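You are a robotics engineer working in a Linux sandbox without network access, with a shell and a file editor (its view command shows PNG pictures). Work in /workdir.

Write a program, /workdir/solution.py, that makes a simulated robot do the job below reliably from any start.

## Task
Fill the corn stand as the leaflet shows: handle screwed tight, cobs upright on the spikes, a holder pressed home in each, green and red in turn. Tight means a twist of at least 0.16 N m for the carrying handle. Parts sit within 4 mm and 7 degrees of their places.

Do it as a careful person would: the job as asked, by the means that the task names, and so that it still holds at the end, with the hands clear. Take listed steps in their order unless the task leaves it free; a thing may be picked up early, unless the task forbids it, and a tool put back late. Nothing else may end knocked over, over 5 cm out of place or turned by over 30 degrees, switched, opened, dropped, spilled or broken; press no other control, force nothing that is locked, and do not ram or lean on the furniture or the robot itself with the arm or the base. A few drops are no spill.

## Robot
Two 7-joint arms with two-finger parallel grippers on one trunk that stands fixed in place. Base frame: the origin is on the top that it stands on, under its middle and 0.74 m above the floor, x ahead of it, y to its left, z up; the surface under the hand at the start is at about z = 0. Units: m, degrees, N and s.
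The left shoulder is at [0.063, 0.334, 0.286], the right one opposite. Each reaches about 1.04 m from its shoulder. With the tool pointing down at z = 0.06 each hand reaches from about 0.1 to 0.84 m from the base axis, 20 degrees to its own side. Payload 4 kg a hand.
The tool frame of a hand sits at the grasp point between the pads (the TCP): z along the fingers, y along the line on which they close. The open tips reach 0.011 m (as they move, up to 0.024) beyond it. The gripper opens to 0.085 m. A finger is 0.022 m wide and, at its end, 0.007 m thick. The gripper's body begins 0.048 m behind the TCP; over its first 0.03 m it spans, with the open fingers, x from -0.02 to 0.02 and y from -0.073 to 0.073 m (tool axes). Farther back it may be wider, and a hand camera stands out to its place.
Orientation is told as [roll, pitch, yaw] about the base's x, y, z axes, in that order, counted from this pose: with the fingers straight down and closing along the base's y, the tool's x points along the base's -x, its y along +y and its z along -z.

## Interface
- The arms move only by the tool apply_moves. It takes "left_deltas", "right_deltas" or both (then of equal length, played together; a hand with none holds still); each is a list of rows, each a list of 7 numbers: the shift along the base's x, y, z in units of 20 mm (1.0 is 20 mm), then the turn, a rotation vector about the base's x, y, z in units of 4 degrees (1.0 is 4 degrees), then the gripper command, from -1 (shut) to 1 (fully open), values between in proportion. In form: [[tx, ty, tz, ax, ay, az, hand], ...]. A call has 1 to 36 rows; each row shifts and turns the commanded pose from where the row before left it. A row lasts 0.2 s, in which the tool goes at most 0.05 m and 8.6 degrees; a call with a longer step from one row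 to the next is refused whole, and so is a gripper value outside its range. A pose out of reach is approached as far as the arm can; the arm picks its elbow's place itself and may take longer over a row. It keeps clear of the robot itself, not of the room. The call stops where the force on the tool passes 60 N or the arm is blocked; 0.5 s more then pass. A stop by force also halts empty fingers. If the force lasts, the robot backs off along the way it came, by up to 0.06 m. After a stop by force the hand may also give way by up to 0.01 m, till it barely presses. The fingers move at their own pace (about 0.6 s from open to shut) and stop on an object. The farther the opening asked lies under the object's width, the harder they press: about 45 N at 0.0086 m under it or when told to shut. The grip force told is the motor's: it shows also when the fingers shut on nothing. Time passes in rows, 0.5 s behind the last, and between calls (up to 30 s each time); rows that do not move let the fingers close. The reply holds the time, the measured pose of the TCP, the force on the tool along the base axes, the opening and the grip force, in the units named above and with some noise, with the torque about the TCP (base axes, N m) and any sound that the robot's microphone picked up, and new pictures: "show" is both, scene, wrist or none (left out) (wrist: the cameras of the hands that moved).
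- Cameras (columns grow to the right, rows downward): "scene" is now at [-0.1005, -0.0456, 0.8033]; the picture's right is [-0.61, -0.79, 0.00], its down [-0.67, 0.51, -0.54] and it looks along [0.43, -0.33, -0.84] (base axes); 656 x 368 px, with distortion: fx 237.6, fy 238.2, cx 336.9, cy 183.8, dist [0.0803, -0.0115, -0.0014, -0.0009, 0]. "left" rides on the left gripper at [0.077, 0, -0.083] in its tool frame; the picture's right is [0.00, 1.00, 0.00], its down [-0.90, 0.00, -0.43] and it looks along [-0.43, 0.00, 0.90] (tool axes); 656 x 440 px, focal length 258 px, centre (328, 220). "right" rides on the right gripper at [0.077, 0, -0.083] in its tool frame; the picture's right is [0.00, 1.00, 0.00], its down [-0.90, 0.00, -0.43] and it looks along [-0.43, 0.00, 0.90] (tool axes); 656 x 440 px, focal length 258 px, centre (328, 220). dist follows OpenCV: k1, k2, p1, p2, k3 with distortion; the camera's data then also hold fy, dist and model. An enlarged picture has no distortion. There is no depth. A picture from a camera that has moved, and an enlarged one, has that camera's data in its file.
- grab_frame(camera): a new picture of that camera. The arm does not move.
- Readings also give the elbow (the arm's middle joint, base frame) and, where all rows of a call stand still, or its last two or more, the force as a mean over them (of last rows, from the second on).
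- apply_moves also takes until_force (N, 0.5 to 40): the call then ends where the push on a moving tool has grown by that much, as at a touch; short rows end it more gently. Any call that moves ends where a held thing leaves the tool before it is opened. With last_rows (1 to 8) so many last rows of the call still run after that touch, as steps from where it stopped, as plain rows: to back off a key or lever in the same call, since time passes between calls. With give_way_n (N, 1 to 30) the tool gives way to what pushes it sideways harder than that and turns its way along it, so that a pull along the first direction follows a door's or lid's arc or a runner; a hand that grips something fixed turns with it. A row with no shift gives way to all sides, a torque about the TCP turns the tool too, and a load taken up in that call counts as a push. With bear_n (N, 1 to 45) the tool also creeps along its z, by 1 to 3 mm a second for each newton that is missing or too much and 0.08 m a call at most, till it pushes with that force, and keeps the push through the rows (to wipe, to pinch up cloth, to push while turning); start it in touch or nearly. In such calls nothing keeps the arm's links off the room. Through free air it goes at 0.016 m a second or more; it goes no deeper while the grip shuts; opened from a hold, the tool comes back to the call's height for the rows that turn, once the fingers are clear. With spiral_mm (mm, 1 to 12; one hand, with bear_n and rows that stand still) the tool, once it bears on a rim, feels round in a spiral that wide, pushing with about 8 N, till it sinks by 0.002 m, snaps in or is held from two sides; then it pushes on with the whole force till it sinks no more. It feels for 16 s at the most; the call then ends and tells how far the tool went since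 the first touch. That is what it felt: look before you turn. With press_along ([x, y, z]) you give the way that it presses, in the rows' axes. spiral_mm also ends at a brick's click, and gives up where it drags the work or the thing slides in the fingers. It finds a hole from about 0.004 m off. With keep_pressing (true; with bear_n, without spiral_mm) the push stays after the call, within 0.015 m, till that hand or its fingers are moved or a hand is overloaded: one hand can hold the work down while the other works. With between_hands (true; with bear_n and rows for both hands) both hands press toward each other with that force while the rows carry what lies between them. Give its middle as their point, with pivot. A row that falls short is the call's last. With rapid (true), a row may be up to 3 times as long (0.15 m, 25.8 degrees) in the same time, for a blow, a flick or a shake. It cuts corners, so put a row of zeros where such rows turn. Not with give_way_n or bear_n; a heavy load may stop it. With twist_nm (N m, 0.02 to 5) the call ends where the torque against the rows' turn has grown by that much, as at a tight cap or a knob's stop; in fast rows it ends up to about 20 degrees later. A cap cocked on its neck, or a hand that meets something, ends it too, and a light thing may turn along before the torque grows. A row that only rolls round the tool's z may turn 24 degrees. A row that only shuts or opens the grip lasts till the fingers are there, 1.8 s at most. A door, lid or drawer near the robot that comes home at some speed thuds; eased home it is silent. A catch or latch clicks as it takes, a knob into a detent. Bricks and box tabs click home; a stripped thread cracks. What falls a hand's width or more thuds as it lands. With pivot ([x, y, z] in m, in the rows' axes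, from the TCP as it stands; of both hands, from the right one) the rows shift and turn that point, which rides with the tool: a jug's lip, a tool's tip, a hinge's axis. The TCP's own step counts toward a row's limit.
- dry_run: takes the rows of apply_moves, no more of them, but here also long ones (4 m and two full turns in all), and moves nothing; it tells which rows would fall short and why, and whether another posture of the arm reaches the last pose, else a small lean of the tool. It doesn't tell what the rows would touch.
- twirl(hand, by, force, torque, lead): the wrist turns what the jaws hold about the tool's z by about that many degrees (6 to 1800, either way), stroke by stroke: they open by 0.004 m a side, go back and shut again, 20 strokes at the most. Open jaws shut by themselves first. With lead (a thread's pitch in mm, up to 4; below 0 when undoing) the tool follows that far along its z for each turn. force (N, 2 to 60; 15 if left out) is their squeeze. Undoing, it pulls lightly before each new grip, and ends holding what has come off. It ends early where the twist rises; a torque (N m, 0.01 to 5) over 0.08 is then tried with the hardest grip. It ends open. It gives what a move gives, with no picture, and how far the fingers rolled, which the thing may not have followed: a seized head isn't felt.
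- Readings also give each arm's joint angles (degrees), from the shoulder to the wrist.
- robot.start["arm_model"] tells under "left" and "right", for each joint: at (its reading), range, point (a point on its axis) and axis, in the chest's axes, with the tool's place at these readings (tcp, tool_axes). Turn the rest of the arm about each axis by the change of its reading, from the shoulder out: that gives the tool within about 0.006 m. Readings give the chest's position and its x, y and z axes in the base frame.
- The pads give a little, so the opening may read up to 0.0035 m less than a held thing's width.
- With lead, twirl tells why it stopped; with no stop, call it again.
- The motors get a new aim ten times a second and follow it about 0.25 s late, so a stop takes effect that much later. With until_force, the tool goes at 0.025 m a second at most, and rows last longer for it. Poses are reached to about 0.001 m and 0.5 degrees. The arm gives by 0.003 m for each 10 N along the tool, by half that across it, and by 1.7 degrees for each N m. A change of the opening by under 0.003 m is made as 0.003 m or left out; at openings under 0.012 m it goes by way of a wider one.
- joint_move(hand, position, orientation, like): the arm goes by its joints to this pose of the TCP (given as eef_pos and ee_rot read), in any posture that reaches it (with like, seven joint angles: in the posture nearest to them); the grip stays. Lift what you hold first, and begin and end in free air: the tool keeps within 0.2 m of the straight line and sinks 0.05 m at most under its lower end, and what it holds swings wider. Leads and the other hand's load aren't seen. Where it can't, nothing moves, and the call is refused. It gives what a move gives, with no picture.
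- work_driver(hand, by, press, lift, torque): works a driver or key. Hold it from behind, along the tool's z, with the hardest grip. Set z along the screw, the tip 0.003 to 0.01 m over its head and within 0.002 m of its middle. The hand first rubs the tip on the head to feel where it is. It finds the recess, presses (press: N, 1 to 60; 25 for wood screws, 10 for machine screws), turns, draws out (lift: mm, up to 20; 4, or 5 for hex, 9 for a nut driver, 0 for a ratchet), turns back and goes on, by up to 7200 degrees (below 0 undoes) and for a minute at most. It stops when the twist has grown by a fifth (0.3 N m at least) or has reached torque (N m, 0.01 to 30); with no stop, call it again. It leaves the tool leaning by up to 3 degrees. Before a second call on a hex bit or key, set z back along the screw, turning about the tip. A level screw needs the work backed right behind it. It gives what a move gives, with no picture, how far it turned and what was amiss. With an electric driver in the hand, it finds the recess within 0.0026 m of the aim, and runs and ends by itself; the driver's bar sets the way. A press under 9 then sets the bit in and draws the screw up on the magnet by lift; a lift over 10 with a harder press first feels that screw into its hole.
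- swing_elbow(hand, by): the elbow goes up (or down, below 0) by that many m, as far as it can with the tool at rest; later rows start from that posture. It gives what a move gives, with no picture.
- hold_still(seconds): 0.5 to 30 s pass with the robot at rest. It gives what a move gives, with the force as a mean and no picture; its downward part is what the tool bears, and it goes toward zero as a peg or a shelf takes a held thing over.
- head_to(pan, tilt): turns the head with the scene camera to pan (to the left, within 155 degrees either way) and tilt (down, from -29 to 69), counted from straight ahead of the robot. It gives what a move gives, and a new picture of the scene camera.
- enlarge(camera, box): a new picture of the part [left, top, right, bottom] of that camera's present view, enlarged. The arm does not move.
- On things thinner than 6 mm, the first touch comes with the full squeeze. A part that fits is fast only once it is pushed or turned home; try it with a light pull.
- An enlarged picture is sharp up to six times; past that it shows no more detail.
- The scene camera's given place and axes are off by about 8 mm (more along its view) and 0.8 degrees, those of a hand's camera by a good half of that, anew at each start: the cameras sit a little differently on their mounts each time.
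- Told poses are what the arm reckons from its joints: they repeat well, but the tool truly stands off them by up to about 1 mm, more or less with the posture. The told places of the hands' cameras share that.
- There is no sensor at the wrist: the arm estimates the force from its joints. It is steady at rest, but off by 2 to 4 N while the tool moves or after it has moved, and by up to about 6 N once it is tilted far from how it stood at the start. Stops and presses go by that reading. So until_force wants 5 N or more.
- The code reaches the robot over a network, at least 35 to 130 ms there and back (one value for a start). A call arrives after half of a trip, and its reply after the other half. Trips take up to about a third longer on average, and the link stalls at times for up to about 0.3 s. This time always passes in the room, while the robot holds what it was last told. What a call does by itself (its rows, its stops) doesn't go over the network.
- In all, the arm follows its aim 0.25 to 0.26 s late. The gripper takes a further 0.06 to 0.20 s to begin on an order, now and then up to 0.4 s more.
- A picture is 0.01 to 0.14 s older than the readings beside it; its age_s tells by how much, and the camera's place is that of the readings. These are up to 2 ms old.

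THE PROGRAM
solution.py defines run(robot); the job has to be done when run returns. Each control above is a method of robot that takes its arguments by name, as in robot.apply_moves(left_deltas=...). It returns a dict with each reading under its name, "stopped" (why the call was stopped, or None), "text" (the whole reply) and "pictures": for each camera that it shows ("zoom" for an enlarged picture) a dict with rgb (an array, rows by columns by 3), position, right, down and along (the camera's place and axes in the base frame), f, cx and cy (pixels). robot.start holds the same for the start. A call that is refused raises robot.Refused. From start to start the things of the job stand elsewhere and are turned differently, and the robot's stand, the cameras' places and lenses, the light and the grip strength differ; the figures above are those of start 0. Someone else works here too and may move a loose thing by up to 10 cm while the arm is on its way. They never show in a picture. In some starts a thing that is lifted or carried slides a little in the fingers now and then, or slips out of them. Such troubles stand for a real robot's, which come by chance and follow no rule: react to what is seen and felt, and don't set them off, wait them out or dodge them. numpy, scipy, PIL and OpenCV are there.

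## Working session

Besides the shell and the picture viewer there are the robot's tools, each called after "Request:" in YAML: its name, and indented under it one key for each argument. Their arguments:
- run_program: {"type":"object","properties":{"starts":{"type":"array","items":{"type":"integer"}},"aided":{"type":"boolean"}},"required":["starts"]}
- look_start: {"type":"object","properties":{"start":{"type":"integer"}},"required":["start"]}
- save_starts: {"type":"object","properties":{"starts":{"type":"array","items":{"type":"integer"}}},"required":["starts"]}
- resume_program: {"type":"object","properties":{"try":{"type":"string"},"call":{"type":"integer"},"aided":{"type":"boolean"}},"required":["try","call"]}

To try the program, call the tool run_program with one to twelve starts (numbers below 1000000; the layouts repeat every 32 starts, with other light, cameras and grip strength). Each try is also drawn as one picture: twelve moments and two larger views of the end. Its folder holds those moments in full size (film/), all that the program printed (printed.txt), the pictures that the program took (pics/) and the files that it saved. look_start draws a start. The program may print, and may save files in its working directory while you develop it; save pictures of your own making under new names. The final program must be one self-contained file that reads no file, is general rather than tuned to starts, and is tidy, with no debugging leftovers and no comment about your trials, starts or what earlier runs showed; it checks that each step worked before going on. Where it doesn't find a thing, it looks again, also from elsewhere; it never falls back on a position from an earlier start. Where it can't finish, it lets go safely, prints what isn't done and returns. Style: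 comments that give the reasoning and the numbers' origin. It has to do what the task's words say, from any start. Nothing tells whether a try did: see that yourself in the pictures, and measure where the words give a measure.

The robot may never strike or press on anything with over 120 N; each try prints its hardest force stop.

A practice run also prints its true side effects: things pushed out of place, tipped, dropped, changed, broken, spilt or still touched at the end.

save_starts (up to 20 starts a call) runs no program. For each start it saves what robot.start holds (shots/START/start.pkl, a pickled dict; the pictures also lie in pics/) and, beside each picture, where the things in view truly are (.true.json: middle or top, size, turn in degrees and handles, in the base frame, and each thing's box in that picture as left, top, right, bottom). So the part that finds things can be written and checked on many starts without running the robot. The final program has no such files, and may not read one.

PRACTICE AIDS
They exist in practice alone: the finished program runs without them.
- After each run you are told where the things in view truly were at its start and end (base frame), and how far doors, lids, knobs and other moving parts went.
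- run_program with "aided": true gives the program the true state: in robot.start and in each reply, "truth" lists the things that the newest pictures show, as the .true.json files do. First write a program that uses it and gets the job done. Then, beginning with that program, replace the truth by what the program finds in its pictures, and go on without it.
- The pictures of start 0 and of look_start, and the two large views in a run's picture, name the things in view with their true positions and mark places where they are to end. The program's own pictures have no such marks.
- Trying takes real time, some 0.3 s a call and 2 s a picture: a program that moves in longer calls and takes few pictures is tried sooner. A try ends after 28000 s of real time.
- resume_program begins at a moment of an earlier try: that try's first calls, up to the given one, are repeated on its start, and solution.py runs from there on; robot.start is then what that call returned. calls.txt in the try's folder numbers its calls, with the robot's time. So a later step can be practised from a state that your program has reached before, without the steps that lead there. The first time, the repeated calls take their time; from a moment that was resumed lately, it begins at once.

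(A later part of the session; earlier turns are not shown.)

```bash
cd /workdir && cat src/e_plan.py
```

```text
# ---------------------------------------------------------------------------------------------
# Planning
# ---------------------------------------------------------------------------------------------
RISE = 0.09         # the hand comes and goes straight from this high: a cob then clears the others
SKIM = 0.001        # the least height of a fingertip over the floor; poses are good to 1 mm
WIDTH = {"handle": 0.0314, "cob": 0.042, "green": 0.0156, "red": 0.0156}

# A pose in which the hand works, with its opening, how much it is disliked, and the joint angles
# at RISE over it.
Stop = namedtuple("Stop", "pose opening cost posture", defaults=[None])
DETOUR = 2.0        # putting a part down on the way costs as much as a gap of 4 mm round the hand
HANGING = np.array([0.0, 8.0, 0.0, 92.0, 0.0, 80.0, 0.0])       # the tool down, 0.34 m up
TUCKED = (-14.0, 0.0, 132.0)    # the wrist high and close in, with room to bend over the other way


def cost_of(stop):
    return stop.cost if stop else np.inf


def pinch(rotation, point, width, inset, edge=0.0):
    """The pose that has a point between the pads: inset behind the tips, edge along the tool's x."""
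    return make_pose(rotation, point - rotation @ [edge, 0.0, tip_reach(width) - inset])


def over_floor(pose, floor, width, opening):
    """The pose, raised till the fingertips clear the floor all the way from open to shut."""
    corners = np.array([(x, side * (gap / 2 + 0.007), tip_reach(gap)) for x in (-PAD_HALF, PAD_HALF)
                        for side in (-1, 1) for gap in (width, opening)])
    return shifted(pose, max(floor + SKIM - transform(pose, corners)[:, 2].min(), 0.0) * UP)


def lying_grasp(part, rotation, opening):
    """The pose that takes a lying part across its body."""
    width = WIDTH[part.kind]
    if part.kind in COLOURS:
        # A corner of the pads goes 7 mm past the axis, and their edge stays 7 mm from the foot:
        # pads that caught the wider flange would let the holder swivel.
        along = rotation[:, 2] @ part.axis
        down = unit(rotation[:, 2] - along * part.axis)
        square = rotation[:, 2] @ down
        corner = 0.007 + (2 * PAD_HALF * square if along < 0 else 0.0137 * along / square)
        pose = pinch(rotation, part.foot + corner * part.axis + 0.007 * down, width, 0.0,
                     np.sign(rotation[:, 0] @ down) * PAD_HALF)
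    else:
        height = 0.05 if part.kind == "cob" else BELLY["handle"]
        pose = pinch(rotation, part.foot + height * part.axis, width, 0.012)
    return over_floor(pose, part.lowest, width, opening)


def seating_grasps(part):
    """The grasps from which a part can be set down upright."""
    width = WIDTH[part.kind]
    opening = width + 0.016
    if not part.upright:
        # What the hand does not lean here, it must lean at the seat; a third here suits both.
        return [Stop(lying_grasp(part, leaning(bearing(part.axis), -lean), opening), opening,
                     abs(lean - 33) / 12) for lean in range(10, 51, 5)]
    # The pads cover the part's top end. Only a hand straight over the handle can screw it in.
    height, inset, leans = {
        "handle": (BELLY["handle"], 0.019, [0]),
        "cob": (0.053, 0.015, [0, 20, -20, 35, 50, 65]),
    }.get(part.kind, (0.023, 0.011, [0, 20, 40]))
    point = part.foot + height * part.axis
    # One that is propped up aslant is best taken so that it leans along the pads.
    return [Stop(pinch(leaning(side, lean), point, width, inset), opening,
                 abs(lean - 5) / 20 + 10 * abs(heading(side + 90) @ part.axis))
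            for lean in leans for side in range(0, 360, 15)]


def shifting_grasps(part):
    """The grasps that are only good for laying a lying part down elsewhere.

    Wedged against something, it may leave room for the fingers only aslant or end to end.
    """
    def spanning(side, lean, edge, least):
        rotation = leaning(direction + side, lean)
        centre = (part.nose + part.top) / 2 if least > width else part.middle
        across = (points - centre) @ rotation[:, 1]
        opening = min(np.ptp(across) + 0.008, FULLY_OPEN)
        pose = pinch(rotation, centre + rotation[:, 1] * (across.max() + across.min()) / 2, least,
                     0.015, edge)
        return over_floor(pose, part.lowest, least, opening), opening

    width, direction = WIDTH[part.kind], bearing(part.axis)
    points = np.vstack([*part.surface(), part.nose])
    grasps, opening = [], 2 * part.radius + 0.007
    for side, lean, roll in itertools.product((0, 180), range(-45, 46, 15), (-10, 0, 10)):
        rotation = turn(heading(direction), roll) @ leaning(direction + side, lean)
        grasps.append(Stop(lying_grasp(part, rotation, opening), opening,
                           abs(lean) / 30 + abs(roll) / 5))
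    if part.kind == "handle":       # it is longer than the hand opens
        return grasps
    length = norm(part.top - part.nose)
    for side, lean in itertools.product((0, 180), (0, -20, 20, -35, 35)):
        for skew in (-45, -30, -15, 15, 30, 45):
            grasps.append(Stop(*spanning(side + skew, lean, 0.0, width), 3 + abs(lean) / 15))
        for skew, edge in itertools.product(range(-20, 21, 5), np.arange(-3, 4) * 0.002):
            # How far from the middle of its pad the worse of the two ends meets it.
            off = abs(edge) + length / 2 * abs(np.sin(np.radians(skew)))
            if off < PAD_HALF and abs(lean) < 30:
                grasps.append(Stop(*spanning(side + 90 + skew, lean, edge, length - 0.004),
                                   3 + abs(lean) / 10 + 3 * (off / PAD_HALF) ** 2))
    return grasps


def setting(held, foot, side):
    """The pose that has the held part upright at a place, with the camera toward a bearing."""
    rotation = leaning(side, np.degrees(np.arctan2(held.axis[0], -held.axis[2])))
    return make_pose(rotation, foot - rotation @ held.foot)


class Planner:
    """Chooses grasps, postures and ways that the arm reaches and that keep off the room."""

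    def __init__(self, kinematics, room):
        self.kinematics, self.room = kinematics, room
        self.failures = 0       # of the step in hand; they make the choice stray from the best

    def clearance(self, obstacles, q, opening, held=None):
        """The least gap between the obstacles and the hand, what it holds and the forearm."""
        pose, elbow, wrist = self.kinematics.forward(q)
        spine = np.linspace(pose[:3, 3], wrist, 8)
        gap = prism_distance(obstacles, np.linspace(wrist, elbow, 6)).min() - 0.07
        local = hand_points(round(opening * 1000))
        if held:
            local = np.vstack([local, held.points()])
            spine = np.vstack([spine, transform(pose, held.nose)])
        points = transform(pose, local)
        near = obstacles[prism_distance(obstacles, spine).min(axis=1) < 0.14]
        gaps = prism_distance(near, points).min(axis=0, initial=0.04)
        # The fingertips may skim the table. The rest needs a berth that grows with its distance
        # from them, as errors of angle do.
        distance = norm(local - 0.02 * UP)
        gaps = np.minimum(gaps, points[:, 2] + 0.01) - 0.04 * np.maximum(distance - 0.03, 0)
        return min(gap, gaps.min())

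    def usable(self, stop, obstacles, rise=RISE):
        """The stop in each posture that reaches it from above, dearer if it is tight or cramped."""
        for q in self.kinematics.postures(stop.pose):
            above = self.kinematics.continued(q, shifted(stop.pose, rise * UP))
            # With the wrist nearly straight, the tool can't follow a line.
            if above is None or min(abs(q[5]), abs(above[5])) < 10 or q[5] * above[5] < 0:
                continue
            gap = min(self.clearance(obstacles, at, stop.opening) for at in (q, above))
            if gap > 0.0005:
                spare = np.min([(at - self.kinematics.low, self.kinematics.high - at)
                                for at in (q, above)])
                cost = stop.cost + 6 * ramp(gap, 0.010, 0.0) ** 2 + ramp(spare, 10, 0)
                yield stop._replace(cost=cost, posture=above)

    def best(self, stops, joints):
        """The cheapest stop, counting the way to it, or None."""
        def price(stop):
            return (stop.cost + np.abs(stop.posture - joints).max() / 120
                    + max(self.failures - 1, 0) * chance.random())

        chance = np.random.default_rng(self.failures)
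        return min(stops, key=price, default=None)

    def choose(self, stops, obstacles, joints, rise=RISE):
        """The best of these stops that is usable, or None."""
        ways = []
        for stop in sorted(stops, key=cost_of):
            if stop.cost < min(map(cost_of, ways), default=np.inf) + 2:
                ways += self.usable(stop, obstacles, rise)
        return self.best(ways, joints)

    def set_down(self, held, foot, joints, obstacles):
        """How to set a held part upright at a place and let go of it, or None."""
        stops = [Stop(setting(held, foot, side), WIDTH[held.kind] + 0.010, 0.0)
                 for side in range(0, 360, 10)]
        return self.choose(stops, obstacles, joints)

    def take(self, part, foot, joints):
        """How to take a part so that it can be set upright at a place, or None."""
        obstacles = self.room.obstacles(part)
        endings, options = {}, []
        for grasp in seating_grasps(part):
            for stop in self.usable(grasp, obstacles):
                held = part.moved(np.linalg.inv(stop.pose))
                lean = round(held.axis[0], 2)
                if lean not in endings:
                    endings[lean] = self.set_down(held, foot, joints, obstacles)
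                if endings[lean]:
                    options.append(stop._replace(cost=stop.cost + endings[lean].cost))
        return self.best(options, joints)

    def difficulty(self, seat, filled=None):
        """What it costs to fill a seat among the filled ones, with a part that lies quite free."""
        part = resting(seat[0], np.zeros(3), 0.0, 0.0 if seat[0] in COLOURS else None)
        obstacles, least = self.room.obstacles(None, filled), np.inf
        for cost, pose in sorted({g.cost: g.pose for g in seating_grasps(part)}.items()):
            if cost < least:
                stop = self.set_down(part.moved(np.linalg.inv(pose)), self.room.seated(seat).foot,
                                     HANGING, obstacles)
                least = min(least, cost + cost_of(stop))
        return least

    def order(self, seats):
        """The order in which to fill seats: last is the one that its neighbours hinder least."""
        rest, order = list(seats), []
        while rest:
            order.insert(0, min(rest, key=lambda seat: self.difficulty(
                seat, [other for other in rest if other != seat] + self.room.filled)))
            rest.remove(order[0])
        return order

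    def awkwardness(self, part, filled=None):
        """The cost of the best grasp from which a part could be seated."""
        return cost_of(self.choose(seating_grasps(part), self.room.obstacles(part, filled), HANGING))

    def shifting(self, part, joints, filled=None):
        """How to take a part in any way at all, or None. A holder can't be stood elsewhere."""
        if part.upright and part.kind in COLOURS:
            return None
        grasps = seating_grasps(part) if part.upright else shifting_grasps(part)
        return self.choose(grasps, self.room.obstacles(part, filled), joints)

    def hems_in(self, seat, part):
        """Whether filling a seat would make it hard to get at a lying part."""
        def effort(filled):
            direct = self.awkwardness(part, filled)
            if direct < DETOUR:
                return direct
            return min(direct, DETOUR + cost_of(self.shifting(part, HANGING, filled)))

        if part.upright or norm(part.middle - self.room.seated(seat).foot) > 0.2:
            return False
        later = effort(self.room.filled + [seat])
        return later > 2 * DETOUR and later > effort(self.room.filled) + 0.5

    def lay_down(self, part, grasp, joints):
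        """Where to lay a part, as it lay in this grasp, so that it is easy to seat; or None."""
        obstacles, options = self.room.obstacles(), []
        below = at_height(part.middle, part.lowest)
        for spot, yaw in itertools.product(self.room.free_spots()[:12], range(0, 360, 30)):
            motion = turn_about(below, turn(UP, yaw), spot - below)
            stops = list(self.usable(grasp._replace(pose=motion @ grasp.pose, cost=0.0), obstacles))
            later = self.awkwardness(part.moved(motion), ALL_SEATS) if stops else np.inf
            options += [stop._replace(cost=stop.cost + 2 * later) for stop in stops if later < 3]
        return self.best(options, joints)

    def viewpoint(self, point, joints, held, sides=range(0, 360, 30), slant=0.0, distance=0.36):
        """Where to look down on a point, so that it shows well above the fingers, or None."""
        stops = []
        for side, extra in itertools.product(sides, (0, 10, -10, 20, -20, 30)):
            rotation = leaning(side, slant + extra + 10)
            eye = point - distance * leaning(side, slant + extra)[:, 2]
            stops.append(Stop(make_pose(rotation, eye - rotation @ CAMERA_AT), FULLY_OPEN,
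                              abs(extra) / 10))
        obstacles = self.room.obstacles()
        ways = [way for stop in stops for way in self.usable(stop, obstacles, 0.0)
                if self.clearance(obstacles, way.posture, FULLY_OPEN, held) > 0.015]
        return self.best(ways, joints)

    def route(self, start, goal, opening, held):
        """Postures that lead from one to the other clear of the room: direct, or by higher ones."""
        def raised(q, height):
            above = self.kinematics.continued(q, shifted(self.kinematics.forward(q)[0], height * UP))
            return [] if above is None else [above]

        def high(q):
            tucked = np.array([q[0], *TUCKED, *q[4:]])
            return [[top] for top in (*np.linspace(q, tucked, 5)[1:], (q[0], *HANGING[1:6], q[6]))]

        @lru_cache(maxsize=None)
        def effort(a, b):
            # Seconds at 20 degrees a second; a part is carried by a short and low way, too.
            length = norm(np.diff(self.kinematics.track(a, b), axis=0)).sum()
            return 0.5 + np.abs(np.subtract(b, a)).max() / 20 + 20 * length * bool(held)

        @lru_cache(maxsize=None)
        def clear(a, b):
            path = np.linspace(a, b, int(np.abs(np.subtract(b, a)).max() / 3) + 2)
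            return all(self.clearance(obstacles, q, opening, held) > berth for q in path)

        obstacles = self.room.obstacles()
        berth = min(0.02, *(self.clearance(obstacles, q, opening, held) - 0.003 for q in (start, goal)))
        leaving, arriving = ([[], raised(q, 0.07), raised(q, 0.15)]
                             + [raised(q, 0.07) + top for top in high(q)] for q in (start, goal))
        ways = [list(map(tuple, (start, *a, *b, *c[::-1], goal))) for a, b, c
                in itertools.product(leaving, [[], *high((start + goal) / 2)], arriving)]
        for way in sorted(ways, key=lambda way: sum(map(effort, way, way[1:]))):
            if all(map(clear, way, way[1:])):
                return [q for a, b in zip(way, way[1:]) for q in self.legs(np.array(a), np.array(b))]
        raise Trouble("no clear way for the arm")

    def legs(self, start, goal):
        """Halve a move by the joints till it neither bulges nor sags more than the robot allows."""
        track = self.kinematics.track(start, goal)
        bulge = norm(track - np.linspace(track[0], track[-1], len(track))).max()
        if bulge < 0.12 and track[:, 2].min() > track[[0, -1], 2].min() - 0.025:
            return [goal]
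        return self.legs(start, (start + goal) / 2) + self.legs((start + goal) / 2, goal)
```

```bash
cd /workdir && cat src/f_job.py
```

```text
# ---------------------------------------------------------------------------------------------
# The job
# ---------------------------------------------------------------------------------------------
HANDLE_SEAT = ("handle", 0)
COB_SEATS = [("cob", spike) for spike in range(8)]
HOLDER_SEATS = [(COLOURS[spike % 2], spike) for spike in range(8)]
ALL_SEATS = [HANDLE_SEAT, *COB_SEATS, *HOLDER_SEATS]

EMPTY = 0.008       # an opening under half the width of the thinnest part
TOUCH = 9.0         # N: about twice the error of the force reading while the tool moves
TWIST = 0.26        # N m: the 0.16 asked for, with room for the error of that reading
# N, rising till a snap is heard: push fits take up to 45, but more than needed only slides the pads.
PUSHES = {"handle": [6], "cob": [20], "green": range(15, 46, 6), "red": range(15, 46, 6)}
# A part that is stopped higher over its place than this has missed the bore: the stud, the spike
# and the pin stand 11, 31 and 16 mm high.
MISSED = {"handle": 0.008, "cob": 0.028, "green": 0.013, "red": 0.013}


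def around(thing, margin):
    """Points that frame a thing with a level margin."""
    return np.array([thing.surface() + margin * way for way in (EX, EY, -EX, -EY)])


class Job:
    def __init__(self, robot):
        self.robot = robot
        self.arm = Arm(robot, "right")
        self.kinematics = Kinematics(robot.start)
        self.room = Room(self.kinematics.shoulder)
        self.planner = Planner(self.kinematics, self.room)
        self.camera = Camera()
        self.first_view = self.view_of(robot.start["pictures"]["right"])
        self.calibrated = False
        self.fast = set()       # the seats whose parts were made fast and then seen there
        self.held = None        # the part in the fingers, in the tool frame
        self.origin = None      # that part as it was before it was taken
        self.grasp = None       # and the stop at which it was
        self.unloaded = 0.0     # what the upward force read in free air before the last descent

    # ---- Moving ------------------------------------------------------------------------------
    def check_hold(self, stopped=None):
        if self.held and ("left the tool" in (stopped or "") or self.arm.opening < EMPTY):
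            kind, self.held = self.held.kind, None
            raise Trouble(f"the {kind} part slipped out of the fingers")

    def check_arrival(self, stopped, within=0.004):
        self.check_hold(stopped)
        if stopped or norm(difference(self.arm.aim, self.arm.pose)[0]) > within:
            self.arm.aim = self.arm.pose
            raise Trouble(stopped or "the arm fell short")

    def is_over(self, stop, rise=RISE):
        """Whether only a small correction is left to the pose over a stop."""
        shift, _ = difference(self.arm.aim, shifted(stop.pose, rise * UP))
        return norm(shift) < 0.02 and np.abs(stop.posture - self.arm.joints).max() < 20

    def swing(self, start, posture, goal=None):
        """Go from one posture to the next by the joints; goal is the exact pose, if that matters."""
        goal = self.kinematics.forward(posture)[0] if goal is None else goal
        try:
            self.check_arrival(self.arm.swing(goal, posture), 0.02)
        except self.robot.Refused:
            # It may refuse to pass the straight wrist. That stretch is narrowed down to a line.
            if np.abs(posture - start).max() < 12:
                self.check_arrival(self.arm.line(goal, 0.015), 0.02)
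            else:
                self.swing(start, (start + posture) / 2)
                self.swing((start + posture) / 2, posture, goal)

    def travel(self, stop, rise=RISE):
        """Go to the pose over a stop."""
        goal, start = shifted(stop.pose, rise * UP), self.arm.joints
        if self.is_over(stop, rise):
            return self.check_arrival(self.arm.line(goal))
        for posture in self.planner.route(start, stop.posture, self.arm.opening, self.held)[:-1]:
            self.swing(start, posture)
            start = posture
        self.swing(start, stop.posture, goal)
        self.check_arrival(None)

    def lower(self, goal):
        """Go down to a pose, slowly at the end; gives how far over it a touch ended the move."""
        def touches():
            # The force reading can jump in free air, but hardly twice at one height or thrice.
            return len(stops) > 2 or len(stops) == 2 and stops[0] - stops[1] < 0.003

        stops, self.unloaded = [], self.arm.force[2]
        for pose, step in ((shifted(goal, 0.02 * UP), 0.005), (goal, 0.002)):
            while pose[2, 3] < self.arm.aim[2, 3] and not touches():
                stopped = self.arm.line(pose, step, until_force=TOUCH)
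                self.check_hold(stopped)
                if stopped:
                    stops.append(self.arm.pose[2, 3])
        return self.arm.pose[2, 3] - goal[2, 3]

    def rise(self, height=RISE):
        self.check_arrival(self.arm.line(shifted(self.arm.aim, height * UP), 0.012))

    def press(self, forces):
        """Push straight down with these forces, then ease off till the hand barely presses."""
        for force in forces:
            if not self.arm.snapped:
                self.arm.rows(STILL, STILL, 6, bear_n=force, press_along=[0, 0, -1])
        for _ in range(5):
            load = self.arm.force[2] - self.unloaded
            if load < 6:
                break
            # The arm gives by 0.15 to 0.3 mm for each newton, so this never turns into a pull.
            self.arm.rows(0.00015 * load * UP, STILL, 2)
        self.arm.aim = self.arm.pose

    def let_go(self, opening):
        self.held = None
        self.arm.grip(opening)
        self.rise()

    def park_left_arm(self):
        """Fold the left arm over its own base, above everything on the top and out of the way."""
        left = Arm(self.robot, "left")
        base = self.kinematics.shoulder * [1, -1, 0]
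        rotation, position = left.aim[:3, :3], left.aim[:3, 3]
        swung = turn(UP, 20 - bearing(position - base)) @ rotation
        for goal in (make_pose(rotation, at_height(position, 0.38)),
                     make_pose(swung, at_height(base + 0.36 * heading(20), 0.38))):
            if left.line(goal, 0.045) or norm(difference(goal, left.pose)[0]) > 0.05:
                raise Trouble("the left arm is not out of the way")

    # ---- Looking -----------------------------------------------------------------------------
    def view_of(self, picture):
        return View(self.camera, picture, self.arm.pose, self.arm.opening)

    def look(self, points=None):
        """A picture of the hand camera: whole, or enlarged to these points."""
        if points is None:
            return self.view_of(self.robot.grab_frame(camera="right")["pictures"]["right"])
        # The camera rides on the tool, so any earlier view tells where in the picture a point is.
        first = self.first_view
        pixels = first.project(transform(first.tool @ np.linalg.inv(self.arm.pose),
                                         points.reshape(-1, 3)))
        box = np.clip([pixels.min(axis=0) - 12, pixels.max(axis=0) + 12], 0, first.size[::-1])
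        reply = self.robot.enlarge(camera="right", box=box.astype(int).ravel().tolist())
        return self.view_of(reply["pictures"]["zoom"])

    def survey(self):
        """Pictures of the whole top from an arc over it; each repeat is from other places."""
        self.arm.grip(FULLY_OPEN)
        repeat = self.planner.failures
        sides = np.array([50, 20, -10, -40, -65, -90]) + 11 * (repeat % 2)
        radius = (0.46, 0.46, 0.54, 0.36)[repeat % 4]
        places = list(zip(sides, itertools.cycle((10, 25))))
        views = []
        for side, lean in places[::1 if self.arm.joints[0] > -20 else -1]:
            rotation = leaning(side, lean)
            eye = at_height(self.kinematics.shoulder + radius * heading(side), 0.5)
            place = Stop(make_pose(rotation, eye - rotation @ CAMERA_AT), FULLY_OPEN, 0.0)
            stop = self.planner.choose([place], self.room.obstacles(), HANGING, 0.0)
            if stop:
                self.travel(stop, 0.0)
                views.append(self.look())
        return views

    def map_room(self):
        """Find everything anew. The first time, the camera has to be calibrated for it."""
        views = self.survey()
        if not self.calibrated:
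            self.camera.balance(views)
            self.room.map_furniture(views)
            self.room.loose = [self.room.waiting_handle()]      # it stands high enough to be hit
            self.calibrate_camera(views)
        self.room.map_furniture(views)
        self.inspect_stand()
        self.room.loose = []
        for kind in SHAPES:
            self.map_parts(views, kind)

    def map_parts(self, views, kind):
        """Map as many loose parts of a kind as there are empty seats for them."""
        count = sum(seat[0] == kind and seat not in self.room.filled for seat in ALL_SEATS)
        candidates = self.room.find(views, kind)[:count + 3] if count else []
        while count and candidates:
            part = candidates.pop(0)
            if part.match < SURE or kind == "handle" and not part.upright:
                part = self.examine(part)
            if seen(part) and self.room.admits(views, part, self.room.loose):
                self.room.loose.append(part)
                count -= 1

    def calibrate_camera(self, survey):
        """Look at the stand from all round; near views tell the camera's place, far ones its turn."""
        stand, close = self.room.stand, []
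        outward = bearing(stand.middle - self.kinematics.shoulder)
        for side, slant, nearest in ((-110, 15, 0.26), (-50, -10, 0.26), (0, 20, 0.38),
                                     (50, -10, 0.26), (110, 15, 0.26)):
            sides = outward + side + np.array([0, -15, 15])
            stops = (self.planner.viewpoint(stand.middle, self.arm.joints, None, sides, slant,
                                            nearest + more) for more in (0.0, 0.05, 0.1, 0.15))
            stop = next(filter(None, stops), None)
            if stop:
                self.travel(stop, 0.0)
                close.append(self.look(stand.surface()))
        farthest = max(needed(close, "view of the stand"), key=lambda view: view.eye[2])
        local = fit([farthest], stand, 0.03, shifts=(EX, EY, UP))
        yaw = wrap(bearing(self.room.align_stand(farthest, local).pose[:3, 0]), 45)
        stand = replace(stand, pose=make_pose(turn(UP, yaw), stand.middle))
        # The second round finds the spikes that the first one took for hidden by the fingers.
        for _ in range(2):
            self.camera.mount, stand, miss = calibrate(
                close + self.room.showing(survey, stand.middle), stand)
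            for view in close + survey:
                view.forget()
        if miss > 0.0008:
            self.camera.mount = np.eye(4)
            raise Trouble("the views of the stand disagree")
        self.room.slabs["stand"], self.calibrated = stand, True

    def inspect_stand(self):
        """Measure the stand from straight above; gives that view."""
        for _ in range(3):
            stand = self.room.stand
            stop = self.planner.viewpoint(stand.middle, self.arm.joints, self.held)
            self.travel(needed(stop, "view of the stand"), 0.0)
            view = self.look(around(stand, 0.015))
            if self.room.measure_stand(view):
                return view
            self.room.place_slab([self.look()], "stand")
        raise Trouble("the stand doesn't show")

    def review(self, *seats):
        """Look whether seats are filled, and map them so; gives the empty ones."""
        others = [seat for seat in self.room.filled if seat not in seats]
        self.room.filled = others + list(seats)     # till that is known, the arm keeps off them
        view = self.inspect_stand()
        empty = [seat for seat in seats if not self.room.shows_filled(view, seat)]
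        self.room.filled = others + [seat for seat in seats if seat not in empty]
        return empty

    def look_again(self, part):
        """Measure a loose part from just over it."""
        view = self.look(around(part, 0.02))
        if part.kind == "handle" and part.upright:
            # Its knob has the block's colour from here, so this view only tells that it is there.
            found = replace(part, match=fit([view], part, 0.002).match)
        else:
            found = best_fit([view], [part] if part.examined else part.either_way(), 0.009)
        if not part.examined and (found.match < SURE or self.planner.failures > 1):
            found = self.examine(part)
        if not seen(found):
            raise Trouble(f"the {part.kind} part is not where it was seen")
        self.room.loose[self.room.loose.index(part)] = found
        return found

    def measure_held(self, hanging=False):
        """See how the part sits in the fingers.

        It can slide and swivel only along the pads; hanging from them untouched, it can only sink.
        """
        part = self.held.moved(self.arm.pose)
        view = self.look(around(part, 0.012))
        across = view.tool[:3, 1]
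        # One view hardly tells distance, so it is fitted along one line only. A long part that was
        # taken upright slides along its axis; the others are seen nearly from their tops.
        slide = unit(np.cross(across, part.middle - view.eye))
        if self.origin.upright and part.kind not in COLOURS:
            slide = part.axis
        pads = transform(view.tool, (tip_reach(view.opening) - 0.015) * UP)
        found = fit([view], part, 0.009, [slide], [] if hanging else [across], pivot=pads)
        # Unless it has slid, where it was gripped tells its place better than this one view does.
        moved = part.nose - found.nose
        if seen(found) and (moved[2] if hanging else norm(moved)) > 0.002:
            self.held = found.moved(np.linalg.inv(view.tool))

    def stand_in_place(self):
        """Whether the stand shows where it is mapped, as far as it can be seen from here."""
        pairs = self.room.landmarks(self.look(around(self.room.stand, 0.03)))
        return np.sum(norm(pairs[:, 0] - pairs[:, 1]) < 0.0025) > len(pairs) / 2

    def examine(self, part):
        """Measure a doubtful part in enlarged pictures from three sides; it may be propped up."""
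        views = []
        for way in (0, 120, 240):
            # To the picture's left and right, neither its edge nor the fingers cut the part off.
            stop = self.planner.viewpoint(part.middle - 0.09 * heading(way), self.arm.joints, None,
                                          way + np.array([-120, -90, -60, 60, 90, 120]))
            if stop:
                self.travel(stop, 0.0)
                views.append(self.look(around(part, 0.03)))
        views = self.room.showing(views, part.middle)
        if len(views) < 2:
            return replace(part, examined=True)
        guesses = [part]
        if part.kind != "handle":
            guesses += self.room.guesses(views[0], views[0].project(part.belly), part.kind)
        return replace(best_fit(views, guesses, 0.012, propped=True), examined=True)

    # ---- Handling ----------------------------------------------------------------------------
    def take_hold(self, grasp):
        self.arm.jaws = grasp.opening
        self.travel(grasp)
        if self.lower(grasp.pose) > 0.002:
            raise Trouble("the hand met something on its way down")
        self.arm.grip(0.0)
        if self.arm.opening < EMPTY:
            raise Trouble("the fingers shut on nothing")

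    def seize(self, part, plan):
        """Grip a part as plan says for it; gives the part as it was seen last, and the grasp."""
        grasp = needed(plan(part), "grasp")
        for _ in range(3):
            self.arm.grip(grasp.opening)
            self.travel(grasp)
            part = self.look_again(part)
            grasp = plan(part)
            if not grasp:
                raise Rethink(f"the {part.kind} part can't be taken as planned")
            if self.is_over(grasp):
                break
        self.take_hold(grasp)
        return part, grasp

    def pick(self, part, plan):
        part, self.grasp = self.seize(part, plan)
        # The pads have centred the part and turned it square to them.
        held, flat = part.moved(np.linalg.inv(self.arm.pose)), np.array([1, 0, 1])
        self.held = replace(held, foot=held.foot * flat, axis=unit(held.axis * flat))
        self.origin = part
        self.room.loose.remove(part)
        self.rise()

    def put_down(self, stop):
        self.travel(stop)
        self.lower(stop.pose)
        self.let_go(stop.opening)

    def shift(self, part):
        """Put a part on a free spot: upright if it can stand there, else lying."""
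        def plan_upright(part):
            return self.planner.take(part, spot, self.arm.joints)

        spot = needed(self.room.free_spots(), "free spot")[0]
        if part.kind not in COLOURS and plan_upright(part):
            self.pick(part, plan_upright)
            self.carry_over(spot)
            self.measure_held(self.origin.upright)
            self.put_down(self.carry_over(spot))
            self.room.loose.append(resting(part.kind, spot, 0.0))
        else:
            self.pick(part, lambda part: self.planner.shifting(part, self.arm.joints))
            stop = needed(self.planner.lay_down(self.origin, self.grasp, self.arm.joints), "free spot")
            self.put_down(stop)
            laid = self.origin.moved(stop.pose @ np.linalg.inv(self.grasp.pose))
            self.room.loose.append(resting(part.kind, laid.belly, 0.0, bearing(laid.axis)))

    def fetch(self, seat):
        """Take up the handiest part for a seat, by way of a free spot where that is safer."""
        def plan(part):
            if part.upright or kind != "handle":
                return self.planner.take(part, self.room.seated(seat).foot, self.arm.joints)

        def detour(part):
            return DETOUR + cost_of(self.planner.shifting(part, self.arm.joints))

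        kind, least = seat[0], self.planner.difficulty(seat)
        for shifts in range(4):
            parts = needed([part for part in self.room.loose if part.kind == kind], kind + " part")
            direct = {part: cost_of(plan(part)) for part in parts}
            part = min(parts, key=direct.get)
            if direct[part] <= least + DETOUR or shifts and direct[part] < np.inf or shifts == 3:
                break
            other = min(parts, key=detour)
            if detour(other) == np.inf:     # all are hemmed in, so a neighbour has to go
                other = min(needed(self.room.neighbours(parts), "grasp"), key=detour)
            elif direct[part] <= least + detour(other):
                break
            self.shift(other)
        self.pick(part, plan)
        self.check_width(kind)

    def check_width(self, kind):
        if abs(self.arm.opening - WIDTH[kind]) > 0.004:
            raise Trouble(f"the {kind} part sits askew in the fingers")

    def carry_over(self, foot):
        """Bring the held part upright over a place; gives the hand's stop for setting it there."""
        stop = self.planner.set_down(self.held, foot, self.arm.joints, self.room.obstacles())
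        self.travel(needed(stop, "way to set the part down"))
        return stop

    def insert(self, seat):
        """Carry the held part over its seat and lower it into the mouth; gives the hand's stop."""
        def go_over():
            return self.carry_over(self.room.seated(seat).foot)

        kind = seat[0]
        for attempt in range(3):
            stop = go_over()
            if attempt or not self.stand_in_place():
                self.inspect_stand()
                stop = go_over()
            # A cob that was taken from above finds its spike without this, from 5 mm off.
            hanging = not attempt and kind not in COLOURS and self.origin.upright
            if not (hanging and kind == "cob"):
                self.measure_held(hanging)
                stop = go_over()
            if self.lower(stop.pose) < MISSED[kind]:
                self.held = None
                return stop
            self.rise(stop.pose[2, 3] + RISE - self.arm.aim[2, 3])
        raise Trouble(f"the {kind} part doesn't go into its seat")

    def screw_tight(self):
        """Turn the handle till the twist is there. Its thread is about four turns long."""
        for _ in range(5):
            self.arm.reading = self.robot.twirl(hand="right", by=720, force=30, torque=TWIST,
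                                                lead=THREAD_PITCH_MM)
            self.arm.aim, self.arm.jaws = self.arm.pose, self.arm.opening
            if "torque asked" in self.arm.reading["text"]:
                return
            if self.arm.opening < EMPTY:
                break
        raise Trouble("the handle doesn't get tight")

    # ---- The steps ---------------------------------------------------------------------------
    def fill(self, seat):
        """Bring a part of the right kind into a seat, make it fast, and see that it is there."""
        kind, again = seat[0], seat in self.room.filled
        self.fast.discard(seat)
        self.arm.snapped = False
        if again:
            # An attempt that was broken off has left the part there, but maybe not fast.
            self.room.filled.remove(seat)
            stop = self.planner.choose(seating_grasps(self.room.seated(seat)),
                                       self.room.obstacles(), self.arm.joints)
            self.arm.grip(needed(stop, "grasp").opening)
            self.take_hold(stop)
            self.check_width(kind)
        else:
            for part in list(self.room.loose):
                if self.planner.hems_in(seat, part):
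                    self.shift(part)
            self.fetch(seat)
            stop = self.insert(seat)
        self.press(PUSHES[kind])
        if kind == "handle":
            self.screw_tight()
        self.let_go(stop.opening)
        if kind in COLOURS and not (self.arm.snapped or again):
            raise Trouble(f"the {kind} holder didn't snap home")
        if self.review(seat):
            raise Trouble(f"the {kind} part doesn't show in its seat")
        self.fast.add(seat)

    def free_holders(self):
        """Work loose the holders that are stuck in the block, which a plain lift would take along.

        Each little lift draws the pin out by 2 or 3 mm, till the holder falls over.
        """
        def plan(part):
            # The block may shift under the holder, so the fingers open wide.
            grasps = [grasp._replace(opening=0.04) for grasp in seating_grasps(part)]
            return part.upright and self.planner.choose(grasps, self.room.obstacles(part),
                                                        self.arm.joints)

        for part in list(filter(self.room.is_stuck, self.room.loose)):
            home = part.foot
            for _ in range(10):
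                part, grasp = self.seize(part, plan)
                self.arm.line(shifted(self.arm.aim, at_height(home - part.foot, 0.004)), 0.001)
                self.arm.rows(STILL, STILL, 8)
                self.let_go(grasp.opening)

    def back_off(self):
        """Get the hand clear and empty; what it still holds goes back where it was taken."""
        if not self.held:
            self.arm.grip(max(self.arm.jaws, min(self.arm.opening + 0.008, FULLY_OPEN)))
        self.arm.line(shifted(self.arm.aim, np.clip(0.3 - self.arm.aim[2, 3], 0, RISE) * UP), 0.012)
        if self.held and self.arm.opening > EMPTY:
            upright = self.origin.upright and self.planner.set_down(
                self.held, self.origin.foot, self.arm.joints, self.room.obstacles(self.origin))
            self.put_down(upright or self.grasp)
        self.held = None

    def persist(self, step, *seats):
        """Do a step; after any trouble, back off, look anew from other places and try again."""
        disturbed = False
        for self.planner.failures in range(10):
            try:
                if disturbed:
                    self.back_off()
                    if self.calibrated:
                        self.review(*seats)
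                if disturbed or not self.calibrated:
                    self.map_room()
                return step(*seats)
            except (Trouble, self.robot.Refused) as trouble:
                print("Trouble:", trouble)
                disturbed = not isinstance(trouble, Rethink)
        raise Trouble("a step has failed ten times")

    def work(self):
        self.park_left_arm()
        self.persist(self.fill, HANDLE_SEAT)
        self.persist(self.free_holders)     # now, since one that falls among cobs is out of reach
        for seats in (COB_SEATS, HOLDER_SEATS):
            for seat in self.planner.order(seats):
                self.persist(self.fill, seat)
        # A holder that shows in its place vouches for the cob under it.
        for seat in self.review(HANDLE_SEAT, *HOLDER_SEATS):
            self.persist(self.fill, seat)

    def give_up(self):
        """End with the hand empty and clear; a part that can't go back is set down where it is."""
        with suppress(Trouble, self.robot.Refused):
            self.back_off()
        with suppress(Trouble, self.robot.Refused):
            if self.held:
                self.lower(shifted(self.arm.aim, -self.held.moved(self.arm.aim).lowest * UP))
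                self.let_go(min(self.arm.opening + 0.01, FULLY_OPEN))


def run(robot):
    job = Job(robot)
    try:
        job.work()
        print("Done: the handle is tight, and all cobs and holders show in their places.")
    except (Trouble, robot.Refused) as trouble:
        job.give_up()
        missing = [kind if kind == "handle" else f"{kind} part on spike {spike + 1}"
                   for kind, spike in ALL_SEATS if (kind, spike) not in job.fast]
        print(f"Stopped, as {trouble}. Not done:", ", ".join(missing) or "the last check")
```

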